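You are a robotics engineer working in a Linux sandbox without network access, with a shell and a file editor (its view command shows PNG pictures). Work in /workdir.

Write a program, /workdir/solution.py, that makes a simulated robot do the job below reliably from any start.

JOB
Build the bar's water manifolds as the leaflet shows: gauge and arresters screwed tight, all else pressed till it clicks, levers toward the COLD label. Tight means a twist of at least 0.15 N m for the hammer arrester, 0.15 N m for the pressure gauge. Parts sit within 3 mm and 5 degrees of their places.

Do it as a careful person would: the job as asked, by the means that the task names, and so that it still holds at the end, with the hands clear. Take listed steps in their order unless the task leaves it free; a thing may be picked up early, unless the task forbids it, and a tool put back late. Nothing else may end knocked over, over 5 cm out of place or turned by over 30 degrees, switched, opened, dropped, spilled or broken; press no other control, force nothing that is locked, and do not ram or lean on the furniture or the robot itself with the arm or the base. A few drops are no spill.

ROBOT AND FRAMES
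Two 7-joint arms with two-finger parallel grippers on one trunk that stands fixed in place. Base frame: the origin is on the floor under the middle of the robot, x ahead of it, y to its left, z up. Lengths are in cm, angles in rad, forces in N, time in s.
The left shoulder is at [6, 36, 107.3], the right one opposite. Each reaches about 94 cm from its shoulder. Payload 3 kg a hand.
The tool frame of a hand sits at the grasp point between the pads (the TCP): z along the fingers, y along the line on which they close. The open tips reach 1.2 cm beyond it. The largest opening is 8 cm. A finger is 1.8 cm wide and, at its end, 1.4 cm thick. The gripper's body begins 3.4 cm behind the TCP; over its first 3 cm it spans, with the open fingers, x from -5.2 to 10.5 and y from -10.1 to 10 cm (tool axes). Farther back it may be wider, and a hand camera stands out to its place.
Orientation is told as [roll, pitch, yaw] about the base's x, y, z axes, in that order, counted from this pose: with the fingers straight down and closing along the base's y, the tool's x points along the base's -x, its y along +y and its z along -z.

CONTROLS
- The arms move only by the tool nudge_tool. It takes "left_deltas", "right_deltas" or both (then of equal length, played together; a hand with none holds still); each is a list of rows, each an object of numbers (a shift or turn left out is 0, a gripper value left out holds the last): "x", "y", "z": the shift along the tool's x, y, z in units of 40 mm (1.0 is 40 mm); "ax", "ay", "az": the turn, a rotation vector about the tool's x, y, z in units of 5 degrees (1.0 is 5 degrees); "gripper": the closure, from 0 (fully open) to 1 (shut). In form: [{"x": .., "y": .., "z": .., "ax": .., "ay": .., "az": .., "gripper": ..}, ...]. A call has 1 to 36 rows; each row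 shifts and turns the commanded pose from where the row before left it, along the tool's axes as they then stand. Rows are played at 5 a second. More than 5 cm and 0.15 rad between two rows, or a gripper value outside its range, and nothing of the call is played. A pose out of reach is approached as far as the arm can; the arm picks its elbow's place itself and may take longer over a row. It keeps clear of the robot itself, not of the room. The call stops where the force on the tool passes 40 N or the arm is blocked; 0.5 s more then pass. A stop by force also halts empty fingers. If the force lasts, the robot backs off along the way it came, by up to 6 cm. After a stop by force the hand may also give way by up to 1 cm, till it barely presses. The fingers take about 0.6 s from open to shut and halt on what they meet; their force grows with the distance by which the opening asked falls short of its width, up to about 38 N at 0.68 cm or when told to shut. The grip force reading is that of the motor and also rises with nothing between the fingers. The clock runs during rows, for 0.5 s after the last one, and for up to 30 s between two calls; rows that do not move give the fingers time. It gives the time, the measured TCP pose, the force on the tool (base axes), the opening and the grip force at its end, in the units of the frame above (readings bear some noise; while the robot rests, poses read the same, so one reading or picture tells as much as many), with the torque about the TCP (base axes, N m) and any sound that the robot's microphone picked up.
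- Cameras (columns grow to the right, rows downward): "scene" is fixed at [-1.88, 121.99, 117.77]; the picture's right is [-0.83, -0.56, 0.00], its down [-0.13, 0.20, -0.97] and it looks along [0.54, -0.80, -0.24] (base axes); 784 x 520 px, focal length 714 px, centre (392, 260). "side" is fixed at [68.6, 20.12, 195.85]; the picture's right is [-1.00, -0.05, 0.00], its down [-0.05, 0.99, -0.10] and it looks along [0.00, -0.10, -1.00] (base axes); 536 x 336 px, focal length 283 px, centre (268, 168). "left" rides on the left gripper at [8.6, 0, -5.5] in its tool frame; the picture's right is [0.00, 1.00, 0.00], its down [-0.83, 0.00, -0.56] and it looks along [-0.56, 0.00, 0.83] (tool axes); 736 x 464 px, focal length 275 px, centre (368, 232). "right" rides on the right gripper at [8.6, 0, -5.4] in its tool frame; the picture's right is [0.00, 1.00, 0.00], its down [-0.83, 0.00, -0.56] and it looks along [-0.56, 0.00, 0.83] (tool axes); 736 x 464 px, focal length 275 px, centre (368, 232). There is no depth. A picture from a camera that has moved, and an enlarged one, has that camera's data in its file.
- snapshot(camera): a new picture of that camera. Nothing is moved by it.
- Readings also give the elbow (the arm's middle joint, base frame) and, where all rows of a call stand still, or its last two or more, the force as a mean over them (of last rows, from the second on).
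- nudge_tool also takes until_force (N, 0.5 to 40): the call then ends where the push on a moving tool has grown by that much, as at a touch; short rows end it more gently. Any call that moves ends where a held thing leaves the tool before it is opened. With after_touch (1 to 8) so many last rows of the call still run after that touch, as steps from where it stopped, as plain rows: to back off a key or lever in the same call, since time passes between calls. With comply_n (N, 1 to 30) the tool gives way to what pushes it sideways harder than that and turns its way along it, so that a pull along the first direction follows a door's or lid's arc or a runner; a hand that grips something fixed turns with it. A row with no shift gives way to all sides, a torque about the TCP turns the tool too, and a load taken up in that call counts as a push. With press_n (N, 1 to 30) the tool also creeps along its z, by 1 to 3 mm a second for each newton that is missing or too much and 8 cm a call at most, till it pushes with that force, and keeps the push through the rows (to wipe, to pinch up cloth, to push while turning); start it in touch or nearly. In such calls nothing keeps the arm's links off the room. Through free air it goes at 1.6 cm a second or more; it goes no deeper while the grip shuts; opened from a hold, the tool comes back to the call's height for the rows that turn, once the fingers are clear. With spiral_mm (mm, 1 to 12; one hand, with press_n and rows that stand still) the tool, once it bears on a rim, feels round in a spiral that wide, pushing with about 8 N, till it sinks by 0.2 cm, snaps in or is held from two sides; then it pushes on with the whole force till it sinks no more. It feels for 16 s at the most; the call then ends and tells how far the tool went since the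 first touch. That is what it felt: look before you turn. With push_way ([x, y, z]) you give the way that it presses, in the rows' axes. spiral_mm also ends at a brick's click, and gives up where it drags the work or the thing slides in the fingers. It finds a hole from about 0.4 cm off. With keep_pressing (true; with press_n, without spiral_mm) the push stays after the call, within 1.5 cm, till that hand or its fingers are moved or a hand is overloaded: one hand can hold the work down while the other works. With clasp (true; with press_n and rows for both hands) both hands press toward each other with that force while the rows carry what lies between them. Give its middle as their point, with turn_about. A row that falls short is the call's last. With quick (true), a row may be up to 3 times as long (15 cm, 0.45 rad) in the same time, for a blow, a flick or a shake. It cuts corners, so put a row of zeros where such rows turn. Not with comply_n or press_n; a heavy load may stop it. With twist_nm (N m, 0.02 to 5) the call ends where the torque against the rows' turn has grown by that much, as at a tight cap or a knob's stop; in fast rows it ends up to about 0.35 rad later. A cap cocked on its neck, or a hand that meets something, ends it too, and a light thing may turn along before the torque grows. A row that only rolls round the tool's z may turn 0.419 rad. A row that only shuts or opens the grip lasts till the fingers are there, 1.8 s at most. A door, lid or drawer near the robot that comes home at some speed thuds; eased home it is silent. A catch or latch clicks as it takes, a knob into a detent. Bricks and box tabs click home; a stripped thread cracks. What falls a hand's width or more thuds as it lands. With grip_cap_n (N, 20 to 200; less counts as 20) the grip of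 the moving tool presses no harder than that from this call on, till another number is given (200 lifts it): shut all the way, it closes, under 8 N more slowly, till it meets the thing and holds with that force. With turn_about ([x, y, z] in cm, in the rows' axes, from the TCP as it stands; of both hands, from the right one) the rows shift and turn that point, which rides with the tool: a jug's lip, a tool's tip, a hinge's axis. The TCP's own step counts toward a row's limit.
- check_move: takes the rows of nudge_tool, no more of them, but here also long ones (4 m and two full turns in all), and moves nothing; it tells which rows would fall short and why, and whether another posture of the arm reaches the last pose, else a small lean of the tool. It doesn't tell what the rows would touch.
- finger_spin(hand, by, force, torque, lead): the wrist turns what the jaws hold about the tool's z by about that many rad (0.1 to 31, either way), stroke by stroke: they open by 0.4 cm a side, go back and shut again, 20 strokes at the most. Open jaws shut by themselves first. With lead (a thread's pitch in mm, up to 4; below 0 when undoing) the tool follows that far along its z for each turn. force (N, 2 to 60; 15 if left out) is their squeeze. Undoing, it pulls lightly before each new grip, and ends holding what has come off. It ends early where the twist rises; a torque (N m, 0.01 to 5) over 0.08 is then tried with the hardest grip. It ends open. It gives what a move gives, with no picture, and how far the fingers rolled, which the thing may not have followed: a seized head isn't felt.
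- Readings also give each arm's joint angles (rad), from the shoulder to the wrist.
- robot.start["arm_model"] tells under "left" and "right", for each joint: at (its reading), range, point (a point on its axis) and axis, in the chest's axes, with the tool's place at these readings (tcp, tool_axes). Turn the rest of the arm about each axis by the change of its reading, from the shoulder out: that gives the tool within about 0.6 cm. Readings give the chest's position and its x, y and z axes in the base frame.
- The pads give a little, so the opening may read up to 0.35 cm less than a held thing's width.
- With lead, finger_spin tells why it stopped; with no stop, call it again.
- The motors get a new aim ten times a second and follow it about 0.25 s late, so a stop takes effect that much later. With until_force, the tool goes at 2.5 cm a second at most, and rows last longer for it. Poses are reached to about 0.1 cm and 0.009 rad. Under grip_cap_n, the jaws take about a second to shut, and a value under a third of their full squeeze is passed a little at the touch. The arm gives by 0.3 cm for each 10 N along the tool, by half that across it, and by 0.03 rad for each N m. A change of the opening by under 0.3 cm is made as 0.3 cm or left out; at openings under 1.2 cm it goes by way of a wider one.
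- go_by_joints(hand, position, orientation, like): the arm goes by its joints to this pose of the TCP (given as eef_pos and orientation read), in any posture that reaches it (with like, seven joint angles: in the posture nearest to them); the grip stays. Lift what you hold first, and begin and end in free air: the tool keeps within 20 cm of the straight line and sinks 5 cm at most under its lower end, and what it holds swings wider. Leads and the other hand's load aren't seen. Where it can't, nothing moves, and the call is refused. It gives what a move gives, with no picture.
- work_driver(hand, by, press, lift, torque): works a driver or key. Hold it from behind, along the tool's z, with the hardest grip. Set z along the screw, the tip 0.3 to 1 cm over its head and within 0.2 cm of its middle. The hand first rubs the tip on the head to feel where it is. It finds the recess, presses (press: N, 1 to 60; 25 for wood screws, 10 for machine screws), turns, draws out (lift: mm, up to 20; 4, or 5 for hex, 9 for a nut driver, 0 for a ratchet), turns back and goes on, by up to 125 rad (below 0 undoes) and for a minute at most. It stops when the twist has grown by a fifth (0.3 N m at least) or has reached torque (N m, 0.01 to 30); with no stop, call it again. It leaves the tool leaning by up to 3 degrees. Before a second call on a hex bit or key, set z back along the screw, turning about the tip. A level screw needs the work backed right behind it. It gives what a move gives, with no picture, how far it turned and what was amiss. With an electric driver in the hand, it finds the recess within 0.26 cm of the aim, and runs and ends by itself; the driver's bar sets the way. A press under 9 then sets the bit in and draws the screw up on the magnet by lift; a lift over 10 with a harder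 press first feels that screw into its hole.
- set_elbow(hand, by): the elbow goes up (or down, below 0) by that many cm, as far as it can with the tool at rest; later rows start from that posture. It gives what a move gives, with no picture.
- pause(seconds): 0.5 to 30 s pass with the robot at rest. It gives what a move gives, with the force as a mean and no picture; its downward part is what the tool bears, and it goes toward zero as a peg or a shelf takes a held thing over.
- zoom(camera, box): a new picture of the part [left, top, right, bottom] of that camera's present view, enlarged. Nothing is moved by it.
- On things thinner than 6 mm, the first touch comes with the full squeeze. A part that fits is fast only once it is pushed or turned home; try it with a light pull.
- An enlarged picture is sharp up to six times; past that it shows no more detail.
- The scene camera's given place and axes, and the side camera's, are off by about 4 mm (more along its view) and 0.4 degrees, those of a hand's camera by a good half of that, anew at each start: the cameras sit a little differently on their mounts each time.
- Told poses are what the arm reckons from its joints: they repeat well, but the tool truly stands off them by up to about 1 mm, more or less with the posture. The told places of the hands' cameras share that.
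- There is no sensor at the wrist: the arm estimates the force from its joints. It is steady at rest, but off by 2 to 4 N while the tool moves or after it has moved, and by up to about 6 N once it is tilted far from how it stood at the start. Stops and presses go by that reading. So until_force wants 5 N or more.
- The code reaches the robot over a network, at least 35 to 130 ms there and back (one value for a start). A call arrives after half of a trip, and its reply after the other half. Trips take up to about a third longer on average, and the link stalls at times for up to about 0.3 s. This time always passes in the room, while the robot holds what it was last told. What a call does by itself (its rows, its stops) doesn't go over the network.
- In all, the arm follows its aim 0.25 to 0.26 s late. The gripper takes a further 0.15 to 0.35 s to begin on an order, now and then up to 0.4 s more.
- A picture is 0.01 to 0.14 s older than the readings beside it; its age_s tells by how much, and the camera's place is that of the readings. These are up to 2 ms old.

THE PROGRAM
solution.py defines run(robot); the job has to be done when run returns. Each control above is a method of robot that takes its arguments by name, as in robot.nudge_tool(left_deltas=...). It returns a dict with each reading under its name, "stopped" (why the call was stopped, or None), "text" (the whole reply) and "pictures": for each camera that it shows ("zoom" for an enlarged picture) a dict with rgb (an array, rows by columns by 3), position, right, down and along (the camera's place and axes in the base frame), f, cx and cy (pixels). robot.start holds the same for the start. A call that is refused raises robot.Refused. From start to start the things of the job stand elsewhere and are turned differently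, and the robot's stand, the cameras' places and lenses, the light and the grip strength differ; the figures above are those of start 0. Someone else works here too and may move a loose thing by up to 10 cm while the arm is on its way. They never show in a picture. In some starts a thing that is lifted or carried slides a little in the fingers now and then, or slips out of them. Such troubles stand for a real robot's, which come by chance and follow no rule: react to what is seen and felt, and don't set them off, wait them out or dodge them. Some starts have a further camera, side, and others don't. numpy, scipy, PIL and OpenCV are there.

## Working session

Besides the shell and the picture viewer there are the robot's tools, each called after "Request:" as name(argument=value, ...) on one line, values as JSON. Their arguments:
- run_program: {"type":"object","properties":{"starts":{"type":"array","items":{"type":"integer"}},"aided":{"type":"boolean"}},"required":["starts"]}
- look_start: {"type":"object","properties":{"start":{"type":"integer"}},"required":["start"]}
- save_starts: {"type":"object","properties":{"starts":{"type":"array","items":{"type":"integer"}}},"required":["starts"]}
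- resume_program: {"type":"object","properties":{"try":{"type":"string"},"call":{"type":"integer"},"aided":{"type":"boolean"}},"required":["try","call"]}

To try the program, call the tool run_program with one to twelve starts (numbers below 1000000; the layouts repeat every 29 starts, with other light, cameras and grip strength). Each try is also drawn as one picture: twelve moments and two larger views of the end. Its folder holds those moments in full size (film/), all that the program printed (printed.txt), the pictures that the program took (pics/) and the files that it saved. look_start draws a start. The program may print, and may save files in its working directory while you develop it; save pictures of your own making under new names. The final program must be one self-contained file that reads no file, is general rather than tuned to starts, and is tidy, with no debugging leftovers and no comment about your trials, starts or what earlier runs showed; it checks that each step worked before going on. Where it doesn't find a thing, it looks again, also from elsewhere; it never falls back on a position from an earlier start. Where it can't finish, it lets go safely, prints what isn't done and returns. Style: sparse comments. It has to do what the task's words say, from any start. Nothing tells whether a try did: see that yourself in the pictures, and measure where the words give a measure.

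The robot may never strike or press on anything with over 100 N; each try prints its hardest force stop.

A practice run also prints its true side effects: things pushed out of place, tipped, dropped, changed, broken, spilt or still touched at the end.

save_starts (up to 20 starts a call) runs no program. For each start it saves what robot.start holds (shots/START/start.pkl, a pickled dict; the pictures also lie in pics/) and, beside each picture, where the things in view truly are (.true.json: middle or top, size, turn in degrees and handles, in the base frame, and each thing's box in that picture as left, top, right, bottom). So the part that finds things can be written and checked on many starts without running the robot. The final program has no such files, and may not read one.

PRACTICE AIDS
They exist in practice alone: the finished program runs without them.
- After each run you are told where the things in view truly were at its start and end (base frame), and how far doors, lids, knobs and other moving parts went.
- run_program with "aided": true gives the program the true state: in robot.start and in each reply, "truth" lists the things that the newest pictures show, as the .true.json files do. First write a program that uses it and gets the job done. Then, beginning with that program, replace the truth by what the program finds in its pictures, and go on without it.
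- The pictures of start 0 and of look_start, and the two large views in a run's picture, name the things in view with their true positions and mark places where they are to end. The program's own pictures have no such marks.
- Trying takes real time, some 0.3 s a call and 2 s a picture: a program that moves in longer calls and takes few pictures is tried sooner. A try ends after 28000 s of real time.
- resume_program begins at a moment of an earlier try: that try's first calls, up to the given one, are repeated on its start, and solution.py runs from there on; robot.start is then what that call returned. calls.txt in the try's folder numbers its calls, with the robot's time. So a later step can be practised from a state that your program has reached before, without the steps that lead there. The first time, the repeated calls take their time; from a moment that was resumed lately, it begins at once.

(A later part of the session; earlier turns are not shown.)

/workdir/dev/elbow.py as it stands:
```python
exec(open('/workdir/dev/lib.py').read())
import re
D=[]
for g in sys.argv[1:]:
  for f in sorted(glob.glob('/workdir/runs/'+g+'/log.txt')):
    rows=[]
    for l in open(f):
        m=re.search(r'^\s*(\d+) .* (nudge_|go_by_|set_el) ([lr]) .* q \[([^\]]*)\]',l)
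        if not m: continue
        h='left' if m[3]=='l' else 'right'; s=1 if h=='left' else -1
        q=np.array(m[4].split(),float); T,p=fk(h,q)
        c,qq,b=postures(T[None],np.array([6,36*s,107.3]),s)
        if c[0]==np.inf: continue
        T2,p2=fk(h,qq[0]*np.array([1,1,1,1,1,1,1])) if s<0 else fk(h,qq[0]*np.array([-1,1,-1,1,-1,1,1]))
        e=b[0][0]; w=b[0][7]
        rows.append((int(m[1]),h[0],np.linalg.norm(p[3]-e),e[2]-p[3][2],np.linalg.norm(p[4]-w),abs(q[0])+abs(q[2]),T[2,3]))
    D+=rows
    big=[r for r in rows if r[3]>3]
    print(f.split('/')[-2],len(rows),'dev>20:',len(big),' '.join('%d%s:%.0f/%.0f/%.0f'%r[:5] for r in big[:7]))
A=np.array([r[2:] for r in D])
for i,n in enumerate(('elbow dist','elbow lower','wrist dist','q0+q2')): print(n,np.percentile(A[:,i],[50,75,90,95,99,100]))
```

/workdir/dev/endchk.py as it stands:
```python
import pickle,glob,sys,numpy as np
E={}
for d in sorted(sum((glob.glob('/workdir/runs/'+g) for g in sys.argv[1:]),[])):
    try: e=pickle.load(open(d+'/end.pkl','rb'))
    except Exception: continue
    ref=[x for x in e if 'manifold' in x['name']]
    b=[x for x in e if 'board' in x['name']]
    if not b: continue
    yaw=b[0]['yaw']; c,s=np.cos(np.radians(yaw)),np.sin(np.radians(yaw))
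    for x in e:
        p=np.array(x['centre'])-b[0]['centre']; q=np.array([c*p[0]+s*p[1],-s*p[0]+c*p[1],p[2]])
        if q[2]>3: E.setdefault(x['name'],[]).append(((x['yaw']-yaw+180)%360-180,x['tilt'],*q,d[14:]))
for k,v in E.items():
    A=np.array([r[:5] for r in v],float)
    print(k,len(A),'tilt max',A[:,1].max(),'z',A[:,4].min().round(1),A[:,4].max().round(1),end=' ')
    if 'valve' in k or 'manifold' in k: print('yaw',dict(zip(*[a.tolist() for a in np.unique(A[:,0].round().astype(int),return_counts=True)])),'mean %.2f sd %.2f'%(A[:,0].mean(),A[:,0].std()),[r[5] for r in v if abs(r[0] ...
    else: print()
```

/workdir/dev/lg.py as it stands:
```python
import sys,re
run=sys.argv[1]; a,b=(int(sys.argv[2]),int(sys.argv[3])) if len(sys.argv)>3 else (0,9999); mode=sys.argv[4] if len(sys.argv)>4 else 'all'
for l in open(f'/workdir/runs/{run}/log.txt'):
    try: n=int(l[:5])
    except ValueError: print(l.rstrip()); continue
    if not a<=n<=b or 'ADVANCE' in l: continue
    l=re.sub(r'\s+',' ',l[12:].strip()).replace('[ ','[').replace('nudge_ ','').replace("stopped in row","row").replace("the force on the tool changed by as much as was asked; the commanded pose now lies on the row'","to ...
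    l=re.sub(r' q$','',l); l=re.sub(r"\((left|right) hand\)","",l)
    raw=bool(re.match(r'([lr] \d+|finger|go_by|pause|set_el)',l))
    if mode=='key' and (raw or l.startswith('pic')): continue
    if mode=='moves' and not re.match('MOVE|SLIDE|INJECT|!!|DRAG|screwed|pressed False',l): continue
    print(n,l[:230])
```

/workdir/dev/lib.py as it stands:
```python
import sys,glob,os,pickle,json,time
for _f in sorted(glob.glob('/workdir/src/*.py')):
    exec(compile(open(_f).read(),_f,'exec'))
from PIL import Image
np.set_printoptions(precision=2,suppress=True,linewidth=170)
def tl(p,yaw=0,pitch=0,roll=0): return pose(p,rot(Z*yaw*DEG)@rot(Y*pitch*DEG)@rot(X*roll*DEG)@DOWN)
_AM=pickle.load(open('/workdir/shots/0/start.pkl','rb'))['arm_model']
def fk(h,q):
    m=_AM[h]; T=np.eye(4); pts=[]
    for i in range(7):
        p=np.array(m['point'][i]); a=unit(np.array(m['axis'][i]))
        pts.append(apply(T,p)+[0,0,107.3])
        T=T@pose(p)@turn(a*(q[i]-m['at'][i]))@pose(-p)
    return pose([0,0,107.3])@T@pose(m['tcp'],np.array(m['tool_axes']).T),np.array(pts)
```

Request:
run_program(starts=[82,89,92,93,94,95,96,97,98,99,100,101], aided=true)

```text
start 82: the program ran to its end; ended at 1314 s after 491 calls; force stops 0; side effects: none; picture: runs/045_start82/film.png
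truly, at the start (base frame, cm): manifold board middle [67.6, -2.5, 75.3], turned -85.0 degrees; hot manifold middle [85.1, 40.5, 75.8], turned -98.0 degrees; hot valve middle [54.3, 45.9, 75.1], turned 107.0 degrees; pipe stub middle [78.3, -26.9, 79.0], turned -71.0 degrees; hot valve middle [53.0, 25.4, 75.1], turned -109.0 degrees; pipe stub middle [74.5, -34.5, 79.0], turned -71.0 degrees; hot valve middle [71.6, 43.8, 75.1], turned -65.0 degrees; pipe stub middle [82.1, -38.3, 79.0], turned -71.0 degrees; hammer arrester middle [51.1, -33.6, 75.3], turned 3.0 degrees; cold manifold middle [52.6, -0.3, 77.3], turned -86.0 degrees; cold valve middle [62.0, 32.9, 75.1], turned -56.0 degrees; pipe stub middle [72.6, -28.8, 79.0], turned -71.0 degrees; cold valve middle [48.8, 19.7, 75.1], turned 57.0 degrees; pipe stub middle [80.2, -32.6, 79.0], turned -71.0 degrees; cold valve middle [77.0, 24.0, 75.1], turned -87.0 degrees; pipe stub middle [76.4, -40.2, 79.0], turned -71.0 degrees
truly, at the end (base frame, cm): manifold board middle [67.5, -2.4, 75.3], turned -86.0 degrees; hot manifold middle [71.7, -5.4, 79.1], turned -87.0 degrees; hot valve middle [70.5, 3.3, 83.4], turned -87.0 degrees; pipe stub middle [71.5, -2.1, 88.6], turned -72.0 degrees; hot valve middle [70.9, -2.2, 83.4], turned -87.0 degrees; pipe stub middle [71.1, 3.4, 88.6], turned -72.0 degrees; hot valve middle [71.2, -7.7, 83.4], turned -86.0 degrees; pipe stub middle [71.8, -7.6, 88.6], turned -72.0 degrees; hammer arrester middle [64.3, -14.8, 84.5], turned -71.0 degrees; cold manifold middle [63.5, -2.6, 79.1], turned -86.0 degrees; cold valve middle [62.9, -2.7, 83.4], turned -86.0 degrees; pipe stub middle [63.5, -2.6, 88.6], turned -72.0 degrees; cold valve middle [63.2, -8.2, 83.4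], turned -86.0 degrees; pipe stub middle [63.9, -8.1, 88.6], turned -72.0 degrees; cold valve middle [62.5, 2.8, 83.4], turned -86.0 degrees; pipe stub middle [63.1, 2.8, 88.6], turned -71.0 degrees
35: the cold manifold has been moved
200: the cold valve slipped out of the left hand
489: Both manifolds are built.
calls 489 clock 1314 real 1053 cpu 51

start 89: the program ran to its end; ended at 1654 s after 658 calls; force stops 0; side effects: wm cold stub1 on the floor; picture: runs/045_start89/film.png
truly, at the start (base frame, cm): manifold board middle [67.7, -6.0, 75.3], turned -85.0 degrees; hot manifold middle [78.3, 35.0, 75.8], turned -129.0 degrees; hot valve middle [62.0, 19.1, 75.1], turned 62.0 degrees; pipe stub middle [72.1, -34.1, 79.0], turned -85.0 degrees; hot valve middle [84.3, 1.3, 75.1], turned -130.0 degrees; pipe stub middle [66.7, -40.7, 79.0], turned -85.0 degrees; hot valve middle [48.0, 19.7, 75.1], turned -168.0 degrees; pipe stub middle [73.2, -46.1, 79.0], turned -85.0 degrees; hammer arrester middle [50.1, -25.7, 75.3], turned -29.0 degrees; cold manifold middle [49.4, -5.4, 77.3], turned -92.0 degrees; cold valve middle [72.7, 19.8, 75.1], turned -90.0 degrees; pipe stub middle [66.1, -34.7, 79.0], turned -85.0 degrees; cold valve middle [52.9, 29.5, 75.1], turned -32.0 degrees; pipe stub middle [72.7, -40.1, 79.0], turned -85.0 degrees; cold valve middle [56.7, 37.6, 75.1], turned -76.0 degrees; pipe stub middle [67.2, -46.6, 79.0], turned -85.0 degrees
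truly, at the end (base frame, cm): manifold board middle [67.4, -6.1, 75.3], turned -87.0 degrees; hot manifold middle [71.5, -9.2, 79.1], turned -87.0 degrees; hot valve middle [71.0, -11.4, 83.4], turned -88.0 degrees; pipe stub middle [71.1, -0.5, 88.6], turned -87.0 degrees; hot valve middle [70.5, -0.5, 83.4], turned -86.0 degrees; pipe stub middle [71.4, -5.9, 88.6], turned -87.0 degrees; hot valve middle [70.7, -5.9, 83.4], turned -90.0 degrees; pipe stub middle [71.6, -11.4, 88.6], turned -87.0 degrees; hammer arrester middle [64.0, -18.5, 84.5], turned -40.0 degrees; cold manifold middle [63.4, -6.3, 79.1], turned -87.0 degrees; cold valve middle [63.0, -11.8, 83.4], turned -87.0 degrees; pipe stub middle [63.4, -6.3, 88.6], turned -86.0 degrees; cold valve middle [62.7, -6.3, 83.4], turned -87.0 degrees; cold valve middle [62.5, -0.8, 83.4], turned -89.0 degrees; pipe stub middle [63.6, -11.8, 88.6], turned -87.0 degrees; hammer arrester middle [72.0, -18.1, 84.5], turned -49.0 degrees
71: the hot manifold slipped out of the left hand
86: the hot manifold slipped out of the left hand
517: the cold stub slipped out of the right hand
559: the cold stub slipped out of the right hand
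591: the cold stub is nowhere to be seen
623: the cold stub is nowhere to be seen
654: the cold stub is nowhere to be seen
656: Not done: 1 x cold stub not fitted
calls 656 clock 1654 real 1246 cpu 89

start 92: the program ran to its end; ended at 1305 s after 511 calls; force stops 0; side effects: none; picture: runs/045_start92/film.png
truly, at the start (base frame, cm): manifold board middle [73.6, 9.8, 75.3], turned -85.0 degrees; hot manifold middle [89.5, 47.1, 75.8], turned -14.0 degrees; hot valve middle [61.9, 36.9, 75.1], turned 121.0 degrees; pipe stub middle [79.3, -15.8, 79.0], turned -77.0 degrees; hot valve middle [91.9, 30.2, 75.1], turned -137.0 degrees; pipe stub middle [74.8, -23.0, 79.0], turned -77.0 degrees; hot valve middle [70.4, 44.3, 75.1], turned 82.0 degrees; pipe stub middle [82.0, -27.5, 79.0], turned -77.0 degrees; hammer arrester middle [64.5, -33.8, 75.3], turned -136.0 degrees; cold manifold middle [58.3, 6.8, 77.3], turned -96.0 degrees; cold valve middle [50.6, 27.7, 75.1], turned 64.0 degrees; pipe stub middle [73.5, -17.2, 79.0], turned -77.0 degrees; cold valve middle [61.8, 44.7, 75.1], turned -53.0 degrees; pipe stub middle [80.7, -21.7, 79.0], turned -77.0 degrees; cold valve middle [56.3, 59.9, 75.1], turned -114.0 degrees; pipe stub middle [76.2, -28.9, 79.0], turned -77.0 degrees
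truly, at the end (base frame, cm): manifold board middle [55.8, 10.2, 75.3], turned -84.0 degrees; hot manifold middle [60.1, 7.4, 79.1], turned -84.0 degrees; hot valve middle [59.1, 10.6, 83.4], turned -83.0 degrees; pipe stub middle [60.4, 5.2, 88.6], turned -69.0 degrees; hot valve middle [59.7, 5.1, 83.4], turned -84.0 degrees; pipe stub middle [59.2, 16.1, 88.6], turned -84.0 degrees; hot valve middle [58.5, 16.1, 83.4], turned -83.0 degrees; pipe stub middle [59.7, 10.7, 88.6], turned -84.0 degrees; hammer arrester middle [61.1, -1.5, 84.5], turned -82.0 degrees; cold manifold middle [51.8, 9.8, 79.1], turned -84.0 degrees; cold valve middle [50.6, 15.2, 83.4], turned -83.0 degrees; pipe stub middle [51.2, 15.3, 88.6], turned -84.0 degrees; cold valve middle [51.2, 9.7, 83.4], turned -84.0 degrees; pipe stub middle [52.4, 4.3, 88.6], turned -83.0 degrees; cold valve middle [51.8, 4.3, 83.4], turned -84.0 degrees; pipe stub middle [51.8, 9.8, 88.6], turned -83.0 degrees
155: the arrester slipped out of the right hand
294: the cold valve slipped out of the left hand
509: Both manifolds are built.
calls 509 clock 1305 real 1048 cpu 52

start 93: the program ran to its end; ended at 1343 s after 510 calls; force stops 0; side effects: none; picture: runs/045_start93/film.png
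truly, at the start (base frame, cm): manifold board middle [73.4, -6.1, 75.3], turned -91.0 degrees; hot manifold middle [68.4, 32.0, 75.8], turned -88.0 degrees; hot valve middle [47.8, 1.5, 75.1], turned -68.0 degrees; pipe stub middle [72.1, -31.2, 79.0], turned -91.0 degrees; hot valve middle [52.9, 13.0, 75.1], turned -13.0 degrees; pipe stub middle [66.0, -37.1, 79.0], turned -91.0 degrees; hot valve middle [53.4, 34.5, 75.1], turned 7.0 degrees; pipe stub middle [71.9, -43.2, 79.0], turned -91.0 degrees; hammer arrester middle [89.2, -35.4, 75.3], turned 1.0 degrees; cold manifold middle [59.5, -6.7, 77.3], turned 89.0 degrees; cold valve middle [51.7, 45.2, 75.1], turned 59.0 degrees; pipe stub middle [66.1, -31.1, 79.0], turned -91.0 degrees; cold valve middle [84.4, 28.0, 75.1], turned -93.0 degrees; pipe stub middle [72.0, -37.2, 79.0], turned -91.0 degrees; cold valve middle [53.8, 25.0, 75.1], turned 129.0 degrees; pipe stub middle [65.9, -43.1, 79.0], turned -91.0 degrees
truly, at the end (base frame, cm): manifold board middle [67.5, -4.2, 75.3], turned -95.0 degrees; hot manifold middle [71.2, -7.8, 79.1], turned -95.0 degrees; hot valve middle [71.4, 1.0, 83.4], turned -96.0 degrees; pipe stub middle [71.5, -4.6, 88.6], turned -95.0 degrees; hot valve middle [70.4, -10.0, 83.4], turned -96.0 degrees; pipe stub middle [72.0, 0.9, 88.6], turned -95.0 degrees; hot valve middle [70.9, -4.5, 83.4], turned -96.0 degrees; pipe stub middle [71.0, -10.1, 88.6], turned -95.0 degrees; hammer arrester middle [62.4, -16.0, 84.5], turned -53.0 degrees; cold manifold middle [63.5, -3.8, 79.1], turned -95.0 degrees; cold valve middle [63.4, 1.7, 83.4], turned -97.0 degrees; pipe stub middle [63.5, -3.8, 88.6], turned -95.0 degrees; cold valve middle [62.4, -9.3, 83.4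], turned -96.0 degrees; pipe stub middle [63.0, -9.4, 88.6], turned -96.0 degrees; cold valve middle [62.9, -3.8, 83.4], turned -95.0 degrees; pipe stub middle [64.0, 1.6, 88.6], turned -95.0 degrees
53: the cold manifold has to go the other way round
120: the gauge has been moved
508: Both manifolds are built.
calls 508 clock 1343 real 1047 cpu 50

start 94: the program ran to its end; ended at 1417 s after 537 calls; force stops 0; side effects: none; picture: runs/045_start94/film.png
truly, at the start (base frame, cm): manifold board middle [72.2, -3.7, 75.3], turned -90.0 degrees; hot manifold middle [83.5, 24.5, 75.8], turned 175.0 degrees; hot valve middle [64.5, 24.1, 75.1], turned 138.0 degrees; pipe stub middle [75.9, -29.6, 79.0], turned -80.0 degrees; hot valve middle [49.8, 23.5, 75.1], turned -74.0 degrees; pipe stub middle [71.1, -36.6, 79.0], turned -80.0 degrees; hot valve middle [50.1, 30.2, 75.1], turned -102.0 degrees; pipe stub middle [78.1, -41.4, 79.0], turned -80.0 degrees; hammer arrester middle [86.5, -26.1, 75.3], turned 103.0 degrees; cold manifold middle [54.8, -9.3, 77.3], turned 86.0 degrees; cold valve middle [53.5, 10.1, 75.1], turned 85.0 degrees; pipe stub middle [70.0, -30.7, 79.0], turned -80.0 degrees; cold valve middle [50.1, 43.4, 75.1], turned -59.0 degrees; pipe stub middle [77.0, -35.5, 79.0], turned -80.0 degrees; cold valve middle [61.5, 36.6, 75.1], turned 143.0 degrees; pipe stub middle [72.2, -42.5, 79.0], turned -80.0 degrees
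truly, at the end (base frame, cm): manifold board middle [64.3, -3.6, 75.3], turned -88.0 degrees; hot manifold middle [68.4, -6.7, 79.1], turned -88.0 degrees; hot valve middle [67.4, 2.0, 83.4], turned -90.0 degrees; pipe stub middle [68.3, -3.4, 88.6], turned -73.0 degrees; hot valve middle [67.7, -3.5, 83.4], turned -89.0 degrees; pipe stub middle [68.5, -9.0, 88.6], turned -73.0 degrees; hot valve middle [67.9, -9.0, 83.4], turned -88.0 degrees; pipe stub middle [68.1, 2.0, 88.6], turned -73.0 degrees; hammer arrester middle [60.8, -16.0, 84.5], turned -56.0 degrees; cold manifold middle [60.3, -3.8, 79.1], turned -88.0 degrees; cold valve middle [59.9, -9.3, 83.4], turned -87.0 degrees; pipe stub middle [60.5, -9.3, 88.6], turned -73.0 degrees; cold valve middle [59.7, -3.8, 83.4], turned -87.0 degrees; pipe stub middle [60.3, -3.8, 88.6], turned -73.0 degrees; cold valve middle [59.5, 1.7, 83.4], turned -86.0 degrees; pipe stub middle [60.1, 1.7, 88.6], turned -72.0 degrees
82: the cold manifold has to go the other way round
129: the hot manifold slipped out of the right hand
293: the cold valve slipped out of the left hand
535: Both manifolds are built.
calls 535 clock 1417 real 1103 cpu 54

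start 95: the program ran to its end; ended at 1627 s after 654 calls; force stops 0; side effects: none; picture: runs/045_start95/film.png
truly, at the start (base frame, cm): manifold board middle [73.2, 14.9, 75.3], turned -86.0 degrees; hot manifold middle [65.5, 58.3, 75.8], turned 95.0 degrees; hot valve middle [90.8, 44.0, 75.1], turned 48.0 degrees; pipe stub middle [87.6, -15.7, 79.0], turned -115.0 degrees; hot valve middle [80.3, 52.1, 75.1], turned 17.0 degrees; pipe stub middle [79.7, -18.6, 79.0], turned -115.0 degrees; hot valve middle [54.4, 52.5, 75.1], turned -62.0 degrees; pipe stub middle [82.6, -26.6, 79.0], turned -115.0 degrees; hammer arrester middle [60.0, -1.0, 75.3], turned 90.0 degrees; cold manifold middle [51.7, 9.8, 77.3], turned -81.0 degrees; cold valve middle [55.7, 67.5, 75.1], turned 64.0 degrees; pipe stub middle [82.2, -13.2, 79.0], turned -115.0 degrees; cold valve middle [75.1, 42.2, 75.1], turned -136.0 degrees; pipe stub middle [85.1, -21.1, 79.0], turned -115.0 degrees; cold valve middle [52.2, 44.9, 75.1], turned -90.0 degrees; pipe stub middle [77.2, -24.1, 79.0], turned -115.0 degrees
truly, at the end (base frame, cm): manifold board middle [53.7, 12.9, 75.3], turned -88.0 degrees; hot manifold middle [57.8, 9.8, 79.1], turned -88.0 degrees; hot valve middle [57.2, 7.5, 83.4], turned -87.0 degrees; pipe stub middle [57.7, 13.0, 88.6], turned -103.0 degrees; hot valve middle [56.9, 18.5, 83.4], turned -88.0 degrees; pipe stub middle [57.5, 18.5, 88.6], turned -118.0 degrees; hot valve middle [57.1, 13.0, 83.4], turned -89.0 degrees; pipe stub middle [57.8, 7.5, 88.6], turned -118.0 degrees; hammer arrester middle [50.0, 0.6, 84.5], turned 60.0 degrees; cold manifold middle [49.7, 12.8, 79.1], turned -88.0 degrees; cold valve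 middle [49.1, 12.8, 83.4], turned -88.0 degrees; pipe stub middle [49.7, 12.8, 88.6], turned -119.0 degrees; cold valve middle [48.9, 18.3, 83.4], turned -88.0 degrees; pipe stub middle [49.8, 7.3, 88.6], turned -118.0 degrees; cold valve middle [49.2, 7.3, 83.4], turned -87.0 degrees; pipe stub middle [49.5, 18.3, 88.6], turned -119.0 degrees
135: the arrester slipped out of the left hand
270: the hot valve slipped out of the left hand
285: the hot valve slipped out of the left hand
300: the hot valve slipped out of the left hand
354: the hot valve has to go the other way round
459: the hot valve slipped out of the left hand
652: Both manifolds are built.
calls 652 clock 1627 real 1267 cpu 72

start 96: the program ran to its end; ended at 1362 s after 523 calls; force stops 0; side effects: none; picture: runs/045_start96/film.png
truly, at the start (base frame, cm): manifold board middle [70.0, 5.0, 75.3], turned -90.0 degrees; hot manifold middle [93.3, 44.2, 75.8], turned -47.0 degrees; hot valve middle [67.6, 54.9, 75.1], turned -171.0 degrees; pipe stub middle [78.6, -24.1, 79.0], turned -53.0 degrees; hot valve middle [62.1, 42.5, 75.1], turned 81.0 degrees; pipe stub middle [77.4, -32.5, 79.0], turned -53.0 degrees; hot valve middle [47.6, 12.9, 75.1], turned 102.0 degrees; pipe stub middle [85.8, -33.7, 79.0], turned -53.0 degrees; hammer arrester middle [86.7, -5.5, 75.3], turned -86.0 degrees; cold manifold middle [51.9, -7.5, 77.3], turned 70.0 degrees; cold valve middle [86.6, 9.3, 75.1], turned 142.0 degrees; pipe stub middle [73.8, -27.7, 79.0], turned -53.0 degrees; cold valve middle [55.6, 50.5, 75.1], turned -135.0 degrees; pipe stub middle [82.2, -28.9, 79.0], turned -53.0 degrees; cold valve middle [75.8, 30.5, 75.1], turned -156.0 degrees; pipe stub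 middle [81.0, -37.3, 79.0], turned -53.0 degrees
truly, at the end (base frame, cm): manifold board middle [64.1, 1.5, 75.3], turned -85.0 degrees; hot manifold middle [68.4, -1.4, 79.1], turned -85.0 degrees; hot valve middle [67.0, 7.3, 83.4], turned -85.0 degrees; pipe stub middle [68.6, -3.6, 88.6], turned -55.0 degrees; hot valve middle [67.5, 1.8, 83.4], turned -84.0 degrees; pipe stub middle [67.6, 7.4, 88.6], turned -55.0 degrees; hot valve middle [68.0, -3.7, 83.4], turned -84.0 degrees; pipe stub middle [68.1, 1.9, 88.6], turned -55.0 degrees; hammer arrester middle [61.2, -11.0, 84.5], turned -35.0 degrees; cold manifold middle [60.1, 1.2, 79.1], turned -85.0 degrees; cold valve middle [60.0, -4.4, 83.4], turned -84.0 degrees; pipe stub middle [60.6, -4.3, 88.6], turned -56.0 degrees; cold valve middle [59.5, 1.1, 83.4], turned -85.0 degrees; pipe stub middle [59.6, 6.7, 88.6], turned -55.0 degrees; cold valve middle [59.0, 6.6, 83.4], turned -85.0 degrees; pipe stub middle [60.1, 1.2, 88.6], turned -55.0 degrees
64: the cold manifold has been moved
85: the cold manifold has to go the other way round
521: Both manifolds are built.
calls 521 clock 1362 real 1090 cpu 55

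start 97: the program ran to its end; ended at 1305 s after 483 calls; force stops 0; side effects: none; picture: runs/045_start97/film.png
truly, at the start (base frame, cm): manifold board middle [72.6, 5.1, 75.3], turned 85.0 degrees; hot manifold middle [79.8, 38.1, 75.8], turned 111.0 degrees; hot valve middle [48.4, 23.8, 75.1], turned 78.0 degrees; pipe stub middle [79.6, -24.8, 79.0], turned -87.0 degrees; hot valve middle [63.4, 35.3, 75.1], turned 51.0 degrees; pipe stub middle [73.9, -31.1, 79.0], turned -87.0 degrees; hot valve middle [47.2, 37.6, 75.1], turned 91.0 degrees; pipe stub middle [80.2, -36.7, 79.0], turned -87.0 degrees; hammer arrester middle [47.5, -22.3, 75.3], turned 19.0 degrees; cold manifold middle [55.7, 0.5, 77.3], turned -81.0 degrees; cold valve middle [56.1, 24.3, 75.1], turned -139.0 degrees; pipe stub middle [73.6, -25.1, 79.0], turned -87.0 degrees; cold valve middle [60.0, 52.0, 75.1], turned -115.0 degrees; pipe stub middle [79.9, -30.8, 79.0], turned -87.0 degrees; cold valve middle [50.8, 44.6, 75.1], turned 26.0 degrees; pipe stub middle [74.2, -37.1, 79.0], turned -87.0 degrees
truly, at the end (base frame, cm): manifold board middle [63.1, 3.7, 75.3], turned 89.0 degrees; hot manifold middle [59.1, 6.9, 79.1], turned 89.0 degrees; hot valve middle [59.7, 3.7, 83.4], turned 89.0 degrees; pipe stub middle [59.0, 3.7, 88.6], turned -90.0 degrees; hot valve middle [59.6, -1.8, 83.4], turned 90.0 degrees; pipe stub middle [59.1, 9.2, 88.6], turned -90.0 degrees; hot valve middle [59.7, 9.2, 83.4], turned 90.0 degrees; pipe stub middle [59.0, -1.8, 88.6], turned -91.0 degrees; hammer arrester middle [59.2, 15.9, 84.5], turned -76.0 degrees; cold manifold middle [67.1, 3.6, 79.1], turned 90.0 degrees; cold valve middle [67.6, -1.9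, 83.4], turned 91.0 degrees; pipe stub middle [67.1, 9.1, 88.6], turned -91.0 degrees; cold valve middle [67.7, 3.6, 83.4], turned 90.0 degrees; pipe stub middle [67.0, -1.9, 88.6], turned -91.0 degrees; cold valve middle [67.7, 9.1, 83.4], turned 90.0 degrees; pipe stub middle [67.1, 3.7, 88.6], turned -61.0 degrees
481: Both manifolds are built.
calls 481 clock 1305 real 1013 cpu 44

start 98: the program ran to its end; ended at 1497 s after 596 calls; force stops 0; side effects: none; picture: runs/045_start98/film.png
truly, at the start (base frame, cm): manifold board middle [71.9, 4.7, 75.3], turned 90.0 degrees; hot manifold middle [78.0, 38.0, 77.3], turned -90.0 degrees; hot valve middle [60.5, 29.1, 75.1], turned -169.0 degrees; pipe stub middle [86.2, -23.9, 79.0], turned -96.0 degrees; hot valve middle [87.4, 20.1, 75.1], turned 43.0 degrees; pipe stub middle [79.7, -29.3, 79.0], turned -96.0 degrees; hot valve middle [50.7, 30.2, 75.1], turned 168.0 degrees; pipe stub middle [85.0, -35.8, 79.0], turned -96.0 degrees; hammer arrester middle [59.8, -19.7, 75.3], turned 96.0 degrees; cold manifold middle [57.0, 4.5, 77.3], turned -81.0 degrees; cold valve middle [65.1, 37.7, 75.1], turned 108.0 degrees; pipe stub middle [80.3, -23.3, 79.0], turned -96.0 degrees; cold valve middle [59.1, 45.5, 75.1], turned 19.0 degrees; pipe stub middle [85.6, -29.9, 79.0], turned -96.0 degrees; cold valve middle [87.3, 46.5, 75.1], turned 116.0 degrees; pipe stub middle [79.1, -35.2, 79.0], turned -96.0 degrees
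truly, at the end (base frame, cm): manifold board middle [60.2, 4.1, 75.3], turned 82.0 degrees; hot manifold middle [56.8, 7.9, 79.1], turned 82.0 degrees; hot valve middle [56.1, -0.8, 83.4], turned 81.0 degrees; pipe stub middle [56.3, 4.7, 88.6], turned -99.0 degrees; hot valve middle [57.7, 10.1, 83.4], turned 82.0 degrees; pipe stub middle [57.1, 10.2, 88.6], turned -8.0 degrees; hot valve middle [56.9, 4.6, 83.4], turned 82.0 degrees; pipe stub middle [55.5, -0.7, 88.6], turned -98.0 degrees; hammer arrester middle [66.0, 15.6, 84.5], turned -94.0 degrees; cold manifold middle [64.2, 3.5, 79.1], turned 82.0 degrees; cold valve middle [64.0, -2.0, 83.4], turned 82.0 degrees; pipe stub middle [63.4, -1.9, 88.6], turned -98.0 degrees; cold valve middle [64.8, 3.5, 83.4], turned 82.0 degrees; pipe stub middle [64.2, 3.6, 88.6], turned -98.0 degrees; cold valve middle [65.6, 8.9, 83.4], turned 81.0 degrees; pipe stub middle [65.0, 9.0, 88.6], turned -98.0 degrees
155: the arrester slipped out of the right hand
474: the hot stub slipped out of the right hand
594: Both manifolds are built.
calls 594 clock 1497 real 1174 cpu 62

start 99: the program ran to its end; ended at 1299 s after 521 calls; force stops 0; side effects: none; picture: runs/045_start99/film.png
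truly, at the start (base frame, cm): manifold board middle [69.0, -2.3, 75.3], turned -89.0 degrees; hot manifold middle [83.0, 9.1, 75.8], turned -90.0 degrees; hot valve middle [72.5, 24.7, 75.1], turned -18.0 degrees; pipe stub middle [78.0, -25.4, 79.0], turned -83.0 degrees; hot valve middle [61.3, 25.7, 75.1], turned -55.0 degrees; pipe stub middle [72.8, -32.2, 79.0], turned -83.0 degrees; hot valve middle [85.4, 38.9, 75.1], turned 36.0 degrees; pipe stub middle [79.6, -37.4, 79.0], turned -83.0 degrees; hammer arrester middle [61.3, -34.3, 75.3], turned 64.0 degrees; cold manifold middle [52.8, 2.3, 77.3], turned -92.0 degrees; cold valve middle [47.6, 21.0, 75.1], turned -91.0 degrees; pipe stub middle [72.1, -26.2, 79.0], turned -83.0 degrees; cold valve middle [62.3, 47.6, 75.1], turned -131.0 degrees; pipe stub middle [78.8, -31.4, 79.0], turned -83.0 degrees; cold valve middle [57.5, 33.1, 75.1], turned -86.0 degrees; pipe stub middle [73.6, -38.1, 79.0], turned -83.0 degrees
truly, at the end (base frame, cm): manifold board middle [63.2, -0.5, 75.3], turned -90.0 degrees; hot manifold middle [67.2, -3.8, 79.1], turned -90.0 degrees; hot valve middle [66.6, -0.5, 83.4], turned -88.0 degrees; pipe stub middle [67.2, 5.0, 88.6], turned -75.0 degrees; hot valve middle [66.6, 5.0, 83.4], turned -91.0 degrees; pipe stub middle [67.2, -0.5, 88.6], turned -90.0 degrees; hot valve middle [66.5, -6.1, 83.4], turned -88.0 degrees; pipe stub middle [67.2, -6.0, 88.6], turned -90.0 degrees; hammer arrester middle [59.2, -12.7, 84.5], turned -65.0 degrees; cold manifold middle [59.2, -0.5, 79.1], turned -90.0 degrees; cold valve middle [58.6, -0.5, 83.4], turned -89.0 degrees; pipe stub middle [59.2, -6.0, 88.6], turned -90.0 degrees; cold valve middle [58.6, 5.0, 83.4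], turned -89.0 degrees; pipe stub middle [59.2, 5.0, 88.6], turned -75.0 degrees; cold valve middle [58.5, -6.0, 83.4], turned -90.0 degrees; pipe stub middle [59.2, -0.5, 88.6], turned -90.0 degrees
519: Both manifolds are built.
calls 519 clock 1299 real 1018 cpu 54

start 100: the program ran to its end; ended at 1386 s after 537 calls; force stops 0; side effects: none; picture: runs/045_start100/film.png
truly, at the start (base frame, cm): manifold board middle [72.6, 4.2, 75.3], turned -95.0 degrees; hot manifold middle [73.9, 38.6, 75.8], turned -105.0 degrees; hot valve middle [58.3, 29.1, 75.1], turned 129.0 degrees; pipe stub middle [82.8, -19.3, 79.0], turned -91.0 degrees; hot valve middle [61.7, 49.5, 75.1], turned -2.0 degrees; pipe stub middle [76.7, -25.3, 79.0], turned -91.0 degrees; hot valve middle [49.8, 19.2, 75.1], turned 62.0 degrees; pipe stub middle [82.7, -31.3, 79.0], turned -91.0 degrees; hammer arrester middle [65.7, -21.4, 75.3], turned -128.0 degrees; cold manifold middle [55.2, -11.7, 77.3], turned -86.0 degrees; cold valve middle [52.4, 38.2, 75.1], turned 139.0 degrees; pipe stub middle [76.8, -19.3, 79.0], turned -91.0 degrees; cold valve middle [56.3, 9.9, 75.1], turned -94.0 degrees; pipe stub middle [82.7, -25.3, 79.0], turned -91.0 degrees; cold valve middle [86.2, 27.6, 75.1], turned 82.0 degrees; pipe stub middle [76.7, -31.3, 79.0], turned -91.0 degrees
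truly, at the end (base frame, cm): manifold board middle [61.0, 4.0, 75.3], turned -93.0 degrees; hot manifold middle [64.9, 0.6, 79.1], turned -93.0 degrees; hot valve middle [64.1, -1.6, 83.4], turned -93.0 degrees; pipe stub middle [65.1, 3.8, 88.6], turned -94.0 degrees; hot valve middle [64.4, 3.8, 83.4], turned -92.0 degrees; pipe stub middle [65.3, 9.3, 88.6], turned -93.0 degrees; hot valve middle [64.7, 9.4, 83.4], turned -94.0 degrees; pipe stub middle [64.8, -1.7, 88.6], turned -93.0 degrees; hammer arrester middle [56.4, -8.0, 84.5], turned -61.0 degrees; cold manifold middle [57.1, 4.2, 79.1], turned -93.0 degrees; cold valve middle [56.4, 4.3, 83.4], turned -92.0 degrees; pipe stub middle [57.3, 9.7, 88.6], turned -93.0 degrees; cold valve middle [56.7, 9.8, 83.4], turned -94.0 degrees; pipe stub middle [56.7, -1.3, 88.6], turned -93.0 degrees; cold valve middle [56.1, -1.2, 83.4], turned -93.0 degrees; pipe stub middle [57.1, 4.2, 88.6], turned -93.0 degrees
102: the hot valve slipped out of the left hand
242: the hot valve slipped out of the left hand
352: the cold valve slipped out of the left hand
535: Both manifolds are built.
calls 535 clock 1386 real 1052 cpu 52

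start 101: the program ran to its end; ended at 1378 s after 564 calls; force stops 0; side effects: none; picture: runs/045_start101/film.png
truly, at the start (base frame, cm): manifold board middle [70.0, 5.0, 75.3], turned -90.0 degrees; hot manifold middle [86.2, 39.5, 75.8], turned 134.0 degrees; hot valve middle [85.1, 18.3, 75.1], turned 178.0 degrees; pipe stub middle [75.6, -20.2, 79.0], turned -105.0 degrees; hot valve middle [59.5, 51.7, 75.1], turned 96.0 degrees; pipe stub middle [68.2, -24.5, 79.0], turned -105.0 degrees; hot valve middle [65.4, 28.2, 75.1], turned -141.0 degrees; pipe stub middle [72.5, -31.8, 79.0], turned -105.0 degrees; hammer arrester middle [92.8, -29.7, 75.3], turned -97.0 degrees; cold manifold middle [53.0, 23.4, 77.3], turned 104.0 degrees; cold valve middle [85.2, 8.8, 75.1], turned 179.0 degrees; pipe stub middle [69.8, -18.7, 79.0], turned -105.0 degrees; cold valve middle [69.0, 54.2, 75.1], turned 140.0 degrees; pipe stub middle [74.0, -26.0, 79.0], turned -105.0 degrees; cold valve middle [69.6, 34.3, 75.1], turned -73.0 degrees; pipe stub middle [66.7, -30.2, 79.0], turned -105.0 degrees
truly, at the end (base frame, cm): manifold board middle [56.6, 6.4, 75.3], turned -93.0 degrees; hot manifold middle [60.5, 3.0, 79.1], turned -93.0 degrees; hot valve middle [60.0, 6.2, 83.4], turned -92.0 degrees; pipe stub middle [60.7, 6.2, 88.6], turned -108.0 degrees; hot valve middle [59.7, 0.7, 83.4], turned -92.0 degrees; pipe stub middle [60.4, 0.7, 88.6], turned -108.0 degrees; hot valve middle [60.3, 11.7, 83.4], turned -93.0 degrees; pipe stub middle [60.9, 11.7, 88.6], turned -108.0 degrees; hammer arrester middle [60.0, -6.0, 84.5], turned -45.0 degrees; cold manifold middle [52.6, 6.6, 79.1], turned -93.0 degrees; cold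 valve middle [52.0, 6.6, 83.4], turned -92.0 degrees; pipe stub middle [52.4, 1.1, 88.6], turned -107.0 degrees; cold valve middle [51.7, 1.1, 83.4], turned -92.0 degrees; pipe stub middle [52.9, 12.1, 88.6], turned -108.0 degrees; cold valve middle [52.3, 12.1, 83.4], turned -93.0 degrees; pipe stub middle [52.6, 6.6, 88.6], turned -108.0 degrees
96: the cold manifold has to go the other way round
562: Both manifolds are built.
calls 562 clock 1378 real 1105 cpu 61
```

```bash
cd /workdir; grep -l leant runs/045*/log.txt; python dev/endchk.py '045*' | tail -5; python dev/lg.py 045_start89 500 575 all | cut -c1-200
```

```text
hot valve 36 tilt max 1.0 z 8.1 8.1 yaw {-3: 1, -2: 1, -1: 11, 0: 10, 1: 11, 2: 2} mean -0.03 sd 1.09 []
pipe stub 71 tilt max 1.0 z 13.3 13.3 
hammer arrester 13 tilt max 0.0 z 9.2 9.2 
cold manifold 12 tilt max 0.0 z 3.8 3.8 yaw {0: 11, 1: 1} mean 0.08 sd 0.28 []
cold valve 36 tilt max 0.0 z 8.1 8.1 yaw {-2: 2, -1: 3, 0: 17, 1: 12, 2: 2} mean 0.25 sd 0.89 []
500 r 4 {uf: 10} [71.1, -0.36, 94.68] F [0.2, -1.4, -0.1] w 1.79
501 r 18 {uf: 6} [71.14, -0.41, 93.87] F [1.0, -1.2, 1.8] w 1.79 q [0.3 0.77 0.29 1.3 -0.22 1.1 -1.27] STOP row 7 : touchs line, as far along as t
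501 lower: height 1.89
502 r 1 [71.13, -0.43, 94.35] F [0.5, -0.6, -1.6] w 1.79
503 r 3 {uf: 10} [71.09, -0.53, 94.26] F [0.7, -0.1, -0.8] w 1.79
504 r 16 {uf: 6} [71.09, -0.45, 92.1] F [1.3, -0.1, 2.0] w 1.79 q [0.3 0.79 0.28 1.31 -0.22 1.08 -1.27] STOP row 16 : touchs line, as far along as
504 lower: height 0.12
504 entered: height 0.12 off [-0.09 0.1 ]
505 r 6 {'press_n': 16, 'push_way': [0.0, -0.0, 1.0]} [71.05, -0.5, 92.08] F [0.5, 1.3, 15.2] w 1.79
506 r 6 {'press_n': 23, 'push_way': [0.01, 0.0, 1.0]} [71.01, -0.48, 91.96] F [1.0, 1.6, 22.6] w 1.79 q HEARD snap
507 r 6 {'press_n': 6, 'push_way': [0.01, 0.01, 1.0]} [71.12, -0.46, 91.97] F [-0.4, 1.5, 5.5] w 1.79
507 pressed True height -0.01
508 r 1 [71.02, -0.5, 91.76] F [0.4, 0.2, 3.2] w 3.26
509 r 3 [71.11, -0.48, 96.28] F [0.5, -1.4, -1.8] w 3.26
509 MOVE right cold stub [72.74 -40.22 79.2 ] -> [63.18 -0.89 84.4 ] lean 0>0 skew 0 cost 0.0
510 r 29 [72.96, -40.22, 87.4] F [-0.4, -0.2, 0.6] w 8.0 q [0.17 0.63 -0.27 1.72 0.21 0.83 1.02]
511 pic 79 right
511 locate cold stub [1.14] [72.72 -40.17 79.2 ] moved [-0.01 0.05 0. ] 0.0 TRUE [-0.02 0.07 -0. ] tilt 0/0
512 r 4 [72.64, -40.23, 86.41] F [1.4, 0.3, 0.6] w 3.36
513 r 9 {uf: 9} [72.69, -40.18, 82.38] F [1.4, -0.5, 1.3] w 3.36 q [0.16 0.71 -0.24 1.73 0.24 0.73 1.01]
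514 r 1 [72.69, -40.17, 82.39] F [1.5, -0.6, 1.3] w 1.79
515 r 1 [72.69, -40.18, 83.12] F [1.6, -0.2, -0.5] w 1.79
516 r 1 [72.68, -40.18, 83.87] F [1.0, -0.4, -1.9] w 1.79
517 r 28 [80.01, -30.35, 87.09] F [1.1, -0.9, 0.1] w 0.0 q [0.23 0.85 -0.22 1.32 0.2 0.99 1.14] STOP row 8 : the held thing left the tool; the commanded pose is now the measured one
517 !! the cold stub slipped out of the right hand
518 r 3 [79.99, -30.36, 91.6] F [1.1, -0.5, -2.0] w 0.0
519 r 36 [81.78, -30.39, 92.02] F [0.9, 1.5, 0.7] w 7.97 q [-0.33 0.77 0.51 1.5 -0.53 0.73 -2.77]
520 pic 80 right
521 r 18 [76.75, -35.56, 90.97] F [1.4, -1.3, 2.3] w 7.97 q [-0.13 0.67 0.17 1.52 -0.13 0.96 -0.96]
522 pic 81 right
523 r 18 [77.0, -24.95, 91.04] F [0.9, -0.1, 0.2] w 7.97 q [0.29 0.7 -0.17 1.48 0.14 0.97 1.12]
524 pic 82 right
524 locate cold stub [0.08, 1.31, 0.39, 1.31, 1.28, 1.3, 1.26] [78.72 -26.88 74.87] moved [2.8 1.79 0.87] 90.2 TRUE [-0.1 0.06 0.03] tilt 89/90
524 MOVE right cold stub [78.72 -26.88 74.87] -> [58.89 -50.89 74.87] lean 0>0 skew 0 cost 6.2
525 r 10 [81.15, -28.01, 80.43] F [1.1, -0.5, 0.8] w 7.97 q [0.14 1. -0.05 1.21 0.05 0.94 0.48]
526 pic 83 right
526 locate cold stub [1.41] [78.66 -26.83 74.87] moved [-0.06 0.04 0. ] 0.2 TRUE [-0.05 0. 0.03] tilt 89/90
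527 r 4 [81.23, -27.93, 79.52] F [1.4, 0.2, 1.6] w 3.04
528 r 9 {uf: 9} [81.27, -27.9, 75.53] F [-0.2, 0.1, 1.5] w 3.04 q [0.14 1.11 -0.04 1.15 0.05 0.89 0.47]
529 r 1 [81.26, -27.91, 75.51] F [-0.3, 0.1, 1.6] w 1.44
530 r 1 [81.22, -27.89, 76.23] F [0.5, -1.1, -1.5] w 1.44
531 r 1 [81.2, -27.89, 76.92] F [2.2, -1.0, -1.9] w 1.44
532 r 29 [60.04, -52.04, 76.97] F [-0.2, -0.3, 2.2] w 1.44 q [-0.72 0.63 0.39 2.12 -0.51 0.48 -2.29]
533 pic 84 right
533 in hand 0.91x100 [0.05 -0.02 0.01] [0.05 0.3 -0.06] TRUE [-0.12 0.12 -0.09] tilt 89/89
534 r 4 {uf: 10} [59.83, -51.86, 76.01] F [2.3, 0.8, 1.4] w 1.44
535 r 6 {uf: 5} [59.97, -51.89, 75.56] F [0.3, 1.3, -0.4] w 1.44 q STOP row 5 : touchs line, as far along as t
535 lower: height 0.09
536 r 1 [59.97, -51.89, 75.56] F [0.3, 1.1, -0.8] w 2.94
537 r 3 [59.85, -51.93, 80.07] F [1.6, 0.5, 0.1] w 2.94
537 MOVE right cold stub [61.99 -53.89 74.87] -> [60. -54. 74.] lean 36>54 skew 0 cost 3.6
538 r 33 [64.18, -56.15, 80.72] F [-1.4, -0.8, -0.4] w 7.94 q [-0.42 0.92 0.02 1.32 0.2 1.49 0.3 ]
539 pic 85 right
539 locate cold stub [1.28] [62.04 -53.9 74.87] moved [0.04 -0.02 0. ] 0.1 TRUE [0. 0.07 0.03] tilt 89/90
540 r 4 [64.31, -56.23, 79.73] F [-1.5, 0.5, 0.6] w 3.26
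541 r 9 {uf: 9} [64.31, -56.25, 75.82] F [-0.2, -0.8, 1.2] w 3.26 q [-0.42 1.03 0.02 1.26 0.2 1.45 0.29]
542 r 1 [64.31, -56.25, 75.84] F [-0.2, -0.9, 1.4] w 1.7
543 r 1 [64.25, -56.24, 76.54] F [0.3, 0.0, -0.7] w 1.7
544 r 1 [64.27, -56.22, 77.31] F [-0.4, 1.6, -2.1] w 1.7
545 r 25 [60.48, -54.7, 83.05] F [-0.1, -0.8, -0.3] w 1.7 q [-0.97 1.06 0.67 1.35 -0.02 1.65 -2.42]
546 set_el r 0 {'by': 2.6839036223034896} [60.51, -54.66, 83.15] F [0.1, 0.1, -0.5] w 1.7 q [-0.74 0.95 0.34 1.35 0.23 1.67 -2.58]
547 pic 86 right
547 in hand 0.80x90 [-0.07 -0.02 -0. ] [-0.04 -0.24 0.48] TRUE [-0.07 0.1 -0.14] tilt 1/1
548 r 4 {uf: 10} [60.41, -54.8, 82.2] F [-0.4, -0.5, 0.2] w 1.7
549 r 7 {uf: 5} [60.41, -54.81, 81.72] F [-0.5, 0.0, 1.0] w 1.7 q STOP row 6 : touchs line, as far along as t
549 lower: height 0.17
550 r 1 [60.4, -54.81, 81.72] F [-0.4, 0.0, 0.9] w 3.2
551 r 3 [60.46, -54.83, 86.28] F [0.0, 1.2, -1.2] w 3.2
551 MOVE right cold stub [59.94 -53.98 78.4 ] -> [63.18 -0.89 84.4 ] lean 0>0 skew 0 cost 0.0
552 r 28 [59.95, -53.99, 86.58] F [-0.1, -2.2, 0.5] w 8.0 q [-0.13 0.38 -0.19 2.15 0.12 0.62 0.12]
553 pic 87 right
553 locate cold stub [1.23] [59.92 -53.98 78.4 ] moved [-0.03 0. 0. ] 0.0 TRUE [-0.02 0.08 -0. ] tilt 0/0
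554 r 4 [59.88, -54.0, 85.6] F [0.8, -0.6, 1.4] w 3.26
555 r 9 {uf: 9} [59.85, -54.01, 81.56] F [-0.5, 0.3, 1.3] w 3.26 q [-0.15 0.48 -0.17 2.14 0.15 0.53 0.1 ]
556 r 1 [59.86, -54.01, 81.55] F [-0.3, 0.2, 1.3] w 1.79
557 r 1 [59.82, -54.06, 82.26] F [0.8, 1.8, -0.8] w 1.79
558 r 1 [59.83, -54.05, 83.02] F [1.5, 0.7, -0.9] w 1.79
559 r 29 [58.44, -5.98, 102.23] F [1.4, 0.1, 0.0] w 0.0 q [0.45 0.22 0.08 1.92 -0.03 1.01 1.01] HEARD thud STOP row 22 : the held thing left the tool; the commanded pose is now the measured one
559 !! the cold stub slipped out of the right hand
560 r 3 [58.44, -5.93, 106.73] F [1.1, -1.6, -1.8] w 0.0 q HEARD thud
561 r 27 [56.08, -4.71, 91.89] F [0.7, 2.2, 1.5] w 8.0 q [0.42 0.3 0.22 2.15 -0.93 0.69 -1.26]
562 pic 88 right
563 r 23 [52.92, -8.93, 90.99] F [0.9, 0.7, 0.4] w 8.0 q [0.34 0.22 0.18 2.25 -0.05 0.68 0.04]
564 pic 89 right
565 r 14 [53.76, 2.37, 95.87] F [0.6, -3.2, 0.3] w 8.0 q [0.63 0.32 0.04 1.94 -0.02 0.88 1.74]
566 pic 90 right
566 locate cold stub [0.23, 0.46, 0.23, 0.63, 0.58, 0.45] LOST [58.44 -6. 78.4 ] moved [0. 0. 0.] 0.0 TRUE [4.96 -0.3 10.4 ] tilt 0/0
567 r 36 [69.68, -4.86, 97.68] F [-0.9, -0.4, -0.1] w 8.0 q [-0.09 0.56 0.62 1.73 -0.44 0.74 -2.71]
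568 r 3 [70.59, -5.32, 97.79] F [-0.8, -0.2, 1.3] w 8.0
569 pic 91 right
570 r 19 [67.03, -10.75, 97.72] F [3.5, -1.6, -1.0] w 8.0 q [0.25 0.51 0.25 1.59 -0.38 1.2 -0.93]
571 pic 92 right
572 r 14 [57.82, -6.81, 95.97] F [0.1, -0.8, -0.7] w 8.0 q [0.37 0.27 0.15 2.02 -0.05 0.85 0.55]
573 pic 93 right
573 locate cold stub [0.2] LOST [58.44 -6. 78.4 ] moved [0. 0. 0.] 0.0 TRUE [4.96 -0.3 10.4 ] tilt 0/0
574 r 16 [61.78, -64.08, 106.93] F [1.6, -0.2, 2.3] w 8.0 q [-0.22 0.24 -0.27 1.77 0.07 1.15 -0.51]
575 l 8 [61.86, 39.97, 104.04] F [-0.4, 1.2, -0.2] w 8.0
```

```bash
cd /workdir; python dev/elbow.py '045*' | cut -c1-150 | tail -16; grep -c set_el runs/045*/log.txt | tr '\n' ' '; grep -h "refused" runs/045*/log.txt | head -3
```

```text
045_start100 151 dev>20: 4 19r:10/3/3 56l:13/5/3 102l:11/4/3 367l:19/8/5
045_start101 143 dev>20: 0 
045_start82 136 dev>20: 8 61l:10/8/18 62l:10/8/18 63l:10/8/18 70l:10/6/18 169l:12/4/3 202l:16/6/5 217r:13/4/3
045_start89 197 dev>20: 3 86l:20/5/1 88l:15/8/4 94l:13/4/3
045_start92 139 dev>20: 2 170r:10/4/3 241l:9/4/2
045_start93 137 dev>20: 2 84l:17/12/5 197r:10/3/3
045_start94 152 dev>20: 3 113l:26/16/8 345r:12/3/3 439r:16/6/4
045_start95 178 dev>20: 2 328l:13/5/3 368l:9/3/3
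045_start96 138 dev>20: 1 116l:15/6/4
045_start97 127 dev>20: 2 99l:12/3/3 367l:11/3/3
045_start98 157 dev>20: 1 568r:11/3/2
045_start99 133 dev>20: 2 126r:10/3/3 234r:12/4/3
elbow dist [ 2.64  4.52  6.77  8.35 12.2  32.01]
elbow lower [ 0.17  0.48  1.11  1.75  3.81 16.46]
wrist dist [ 0.81  1.43  2.34  2.91  8.11 17.56]
q0+q2 [0.56 0.77 1.03 1.26 1.79 3.09]
runs/045_start100/log.txt:5 runs/045_start101/log.txt:2 runs/045_start82/log.txt:7 runs/045_start89/log.txt:7 runs/045_start92/log.txt:7 runs/045_start93/log.txt:5 runs/045_start94/log.txt:6 runs/045_start95/log.txt:3 runs/045_start96/log.txt:2 runs/045_start97/log.txt:6 runs/045_start98/log.txt:4 runs/045_start99/log.txt:3 
```

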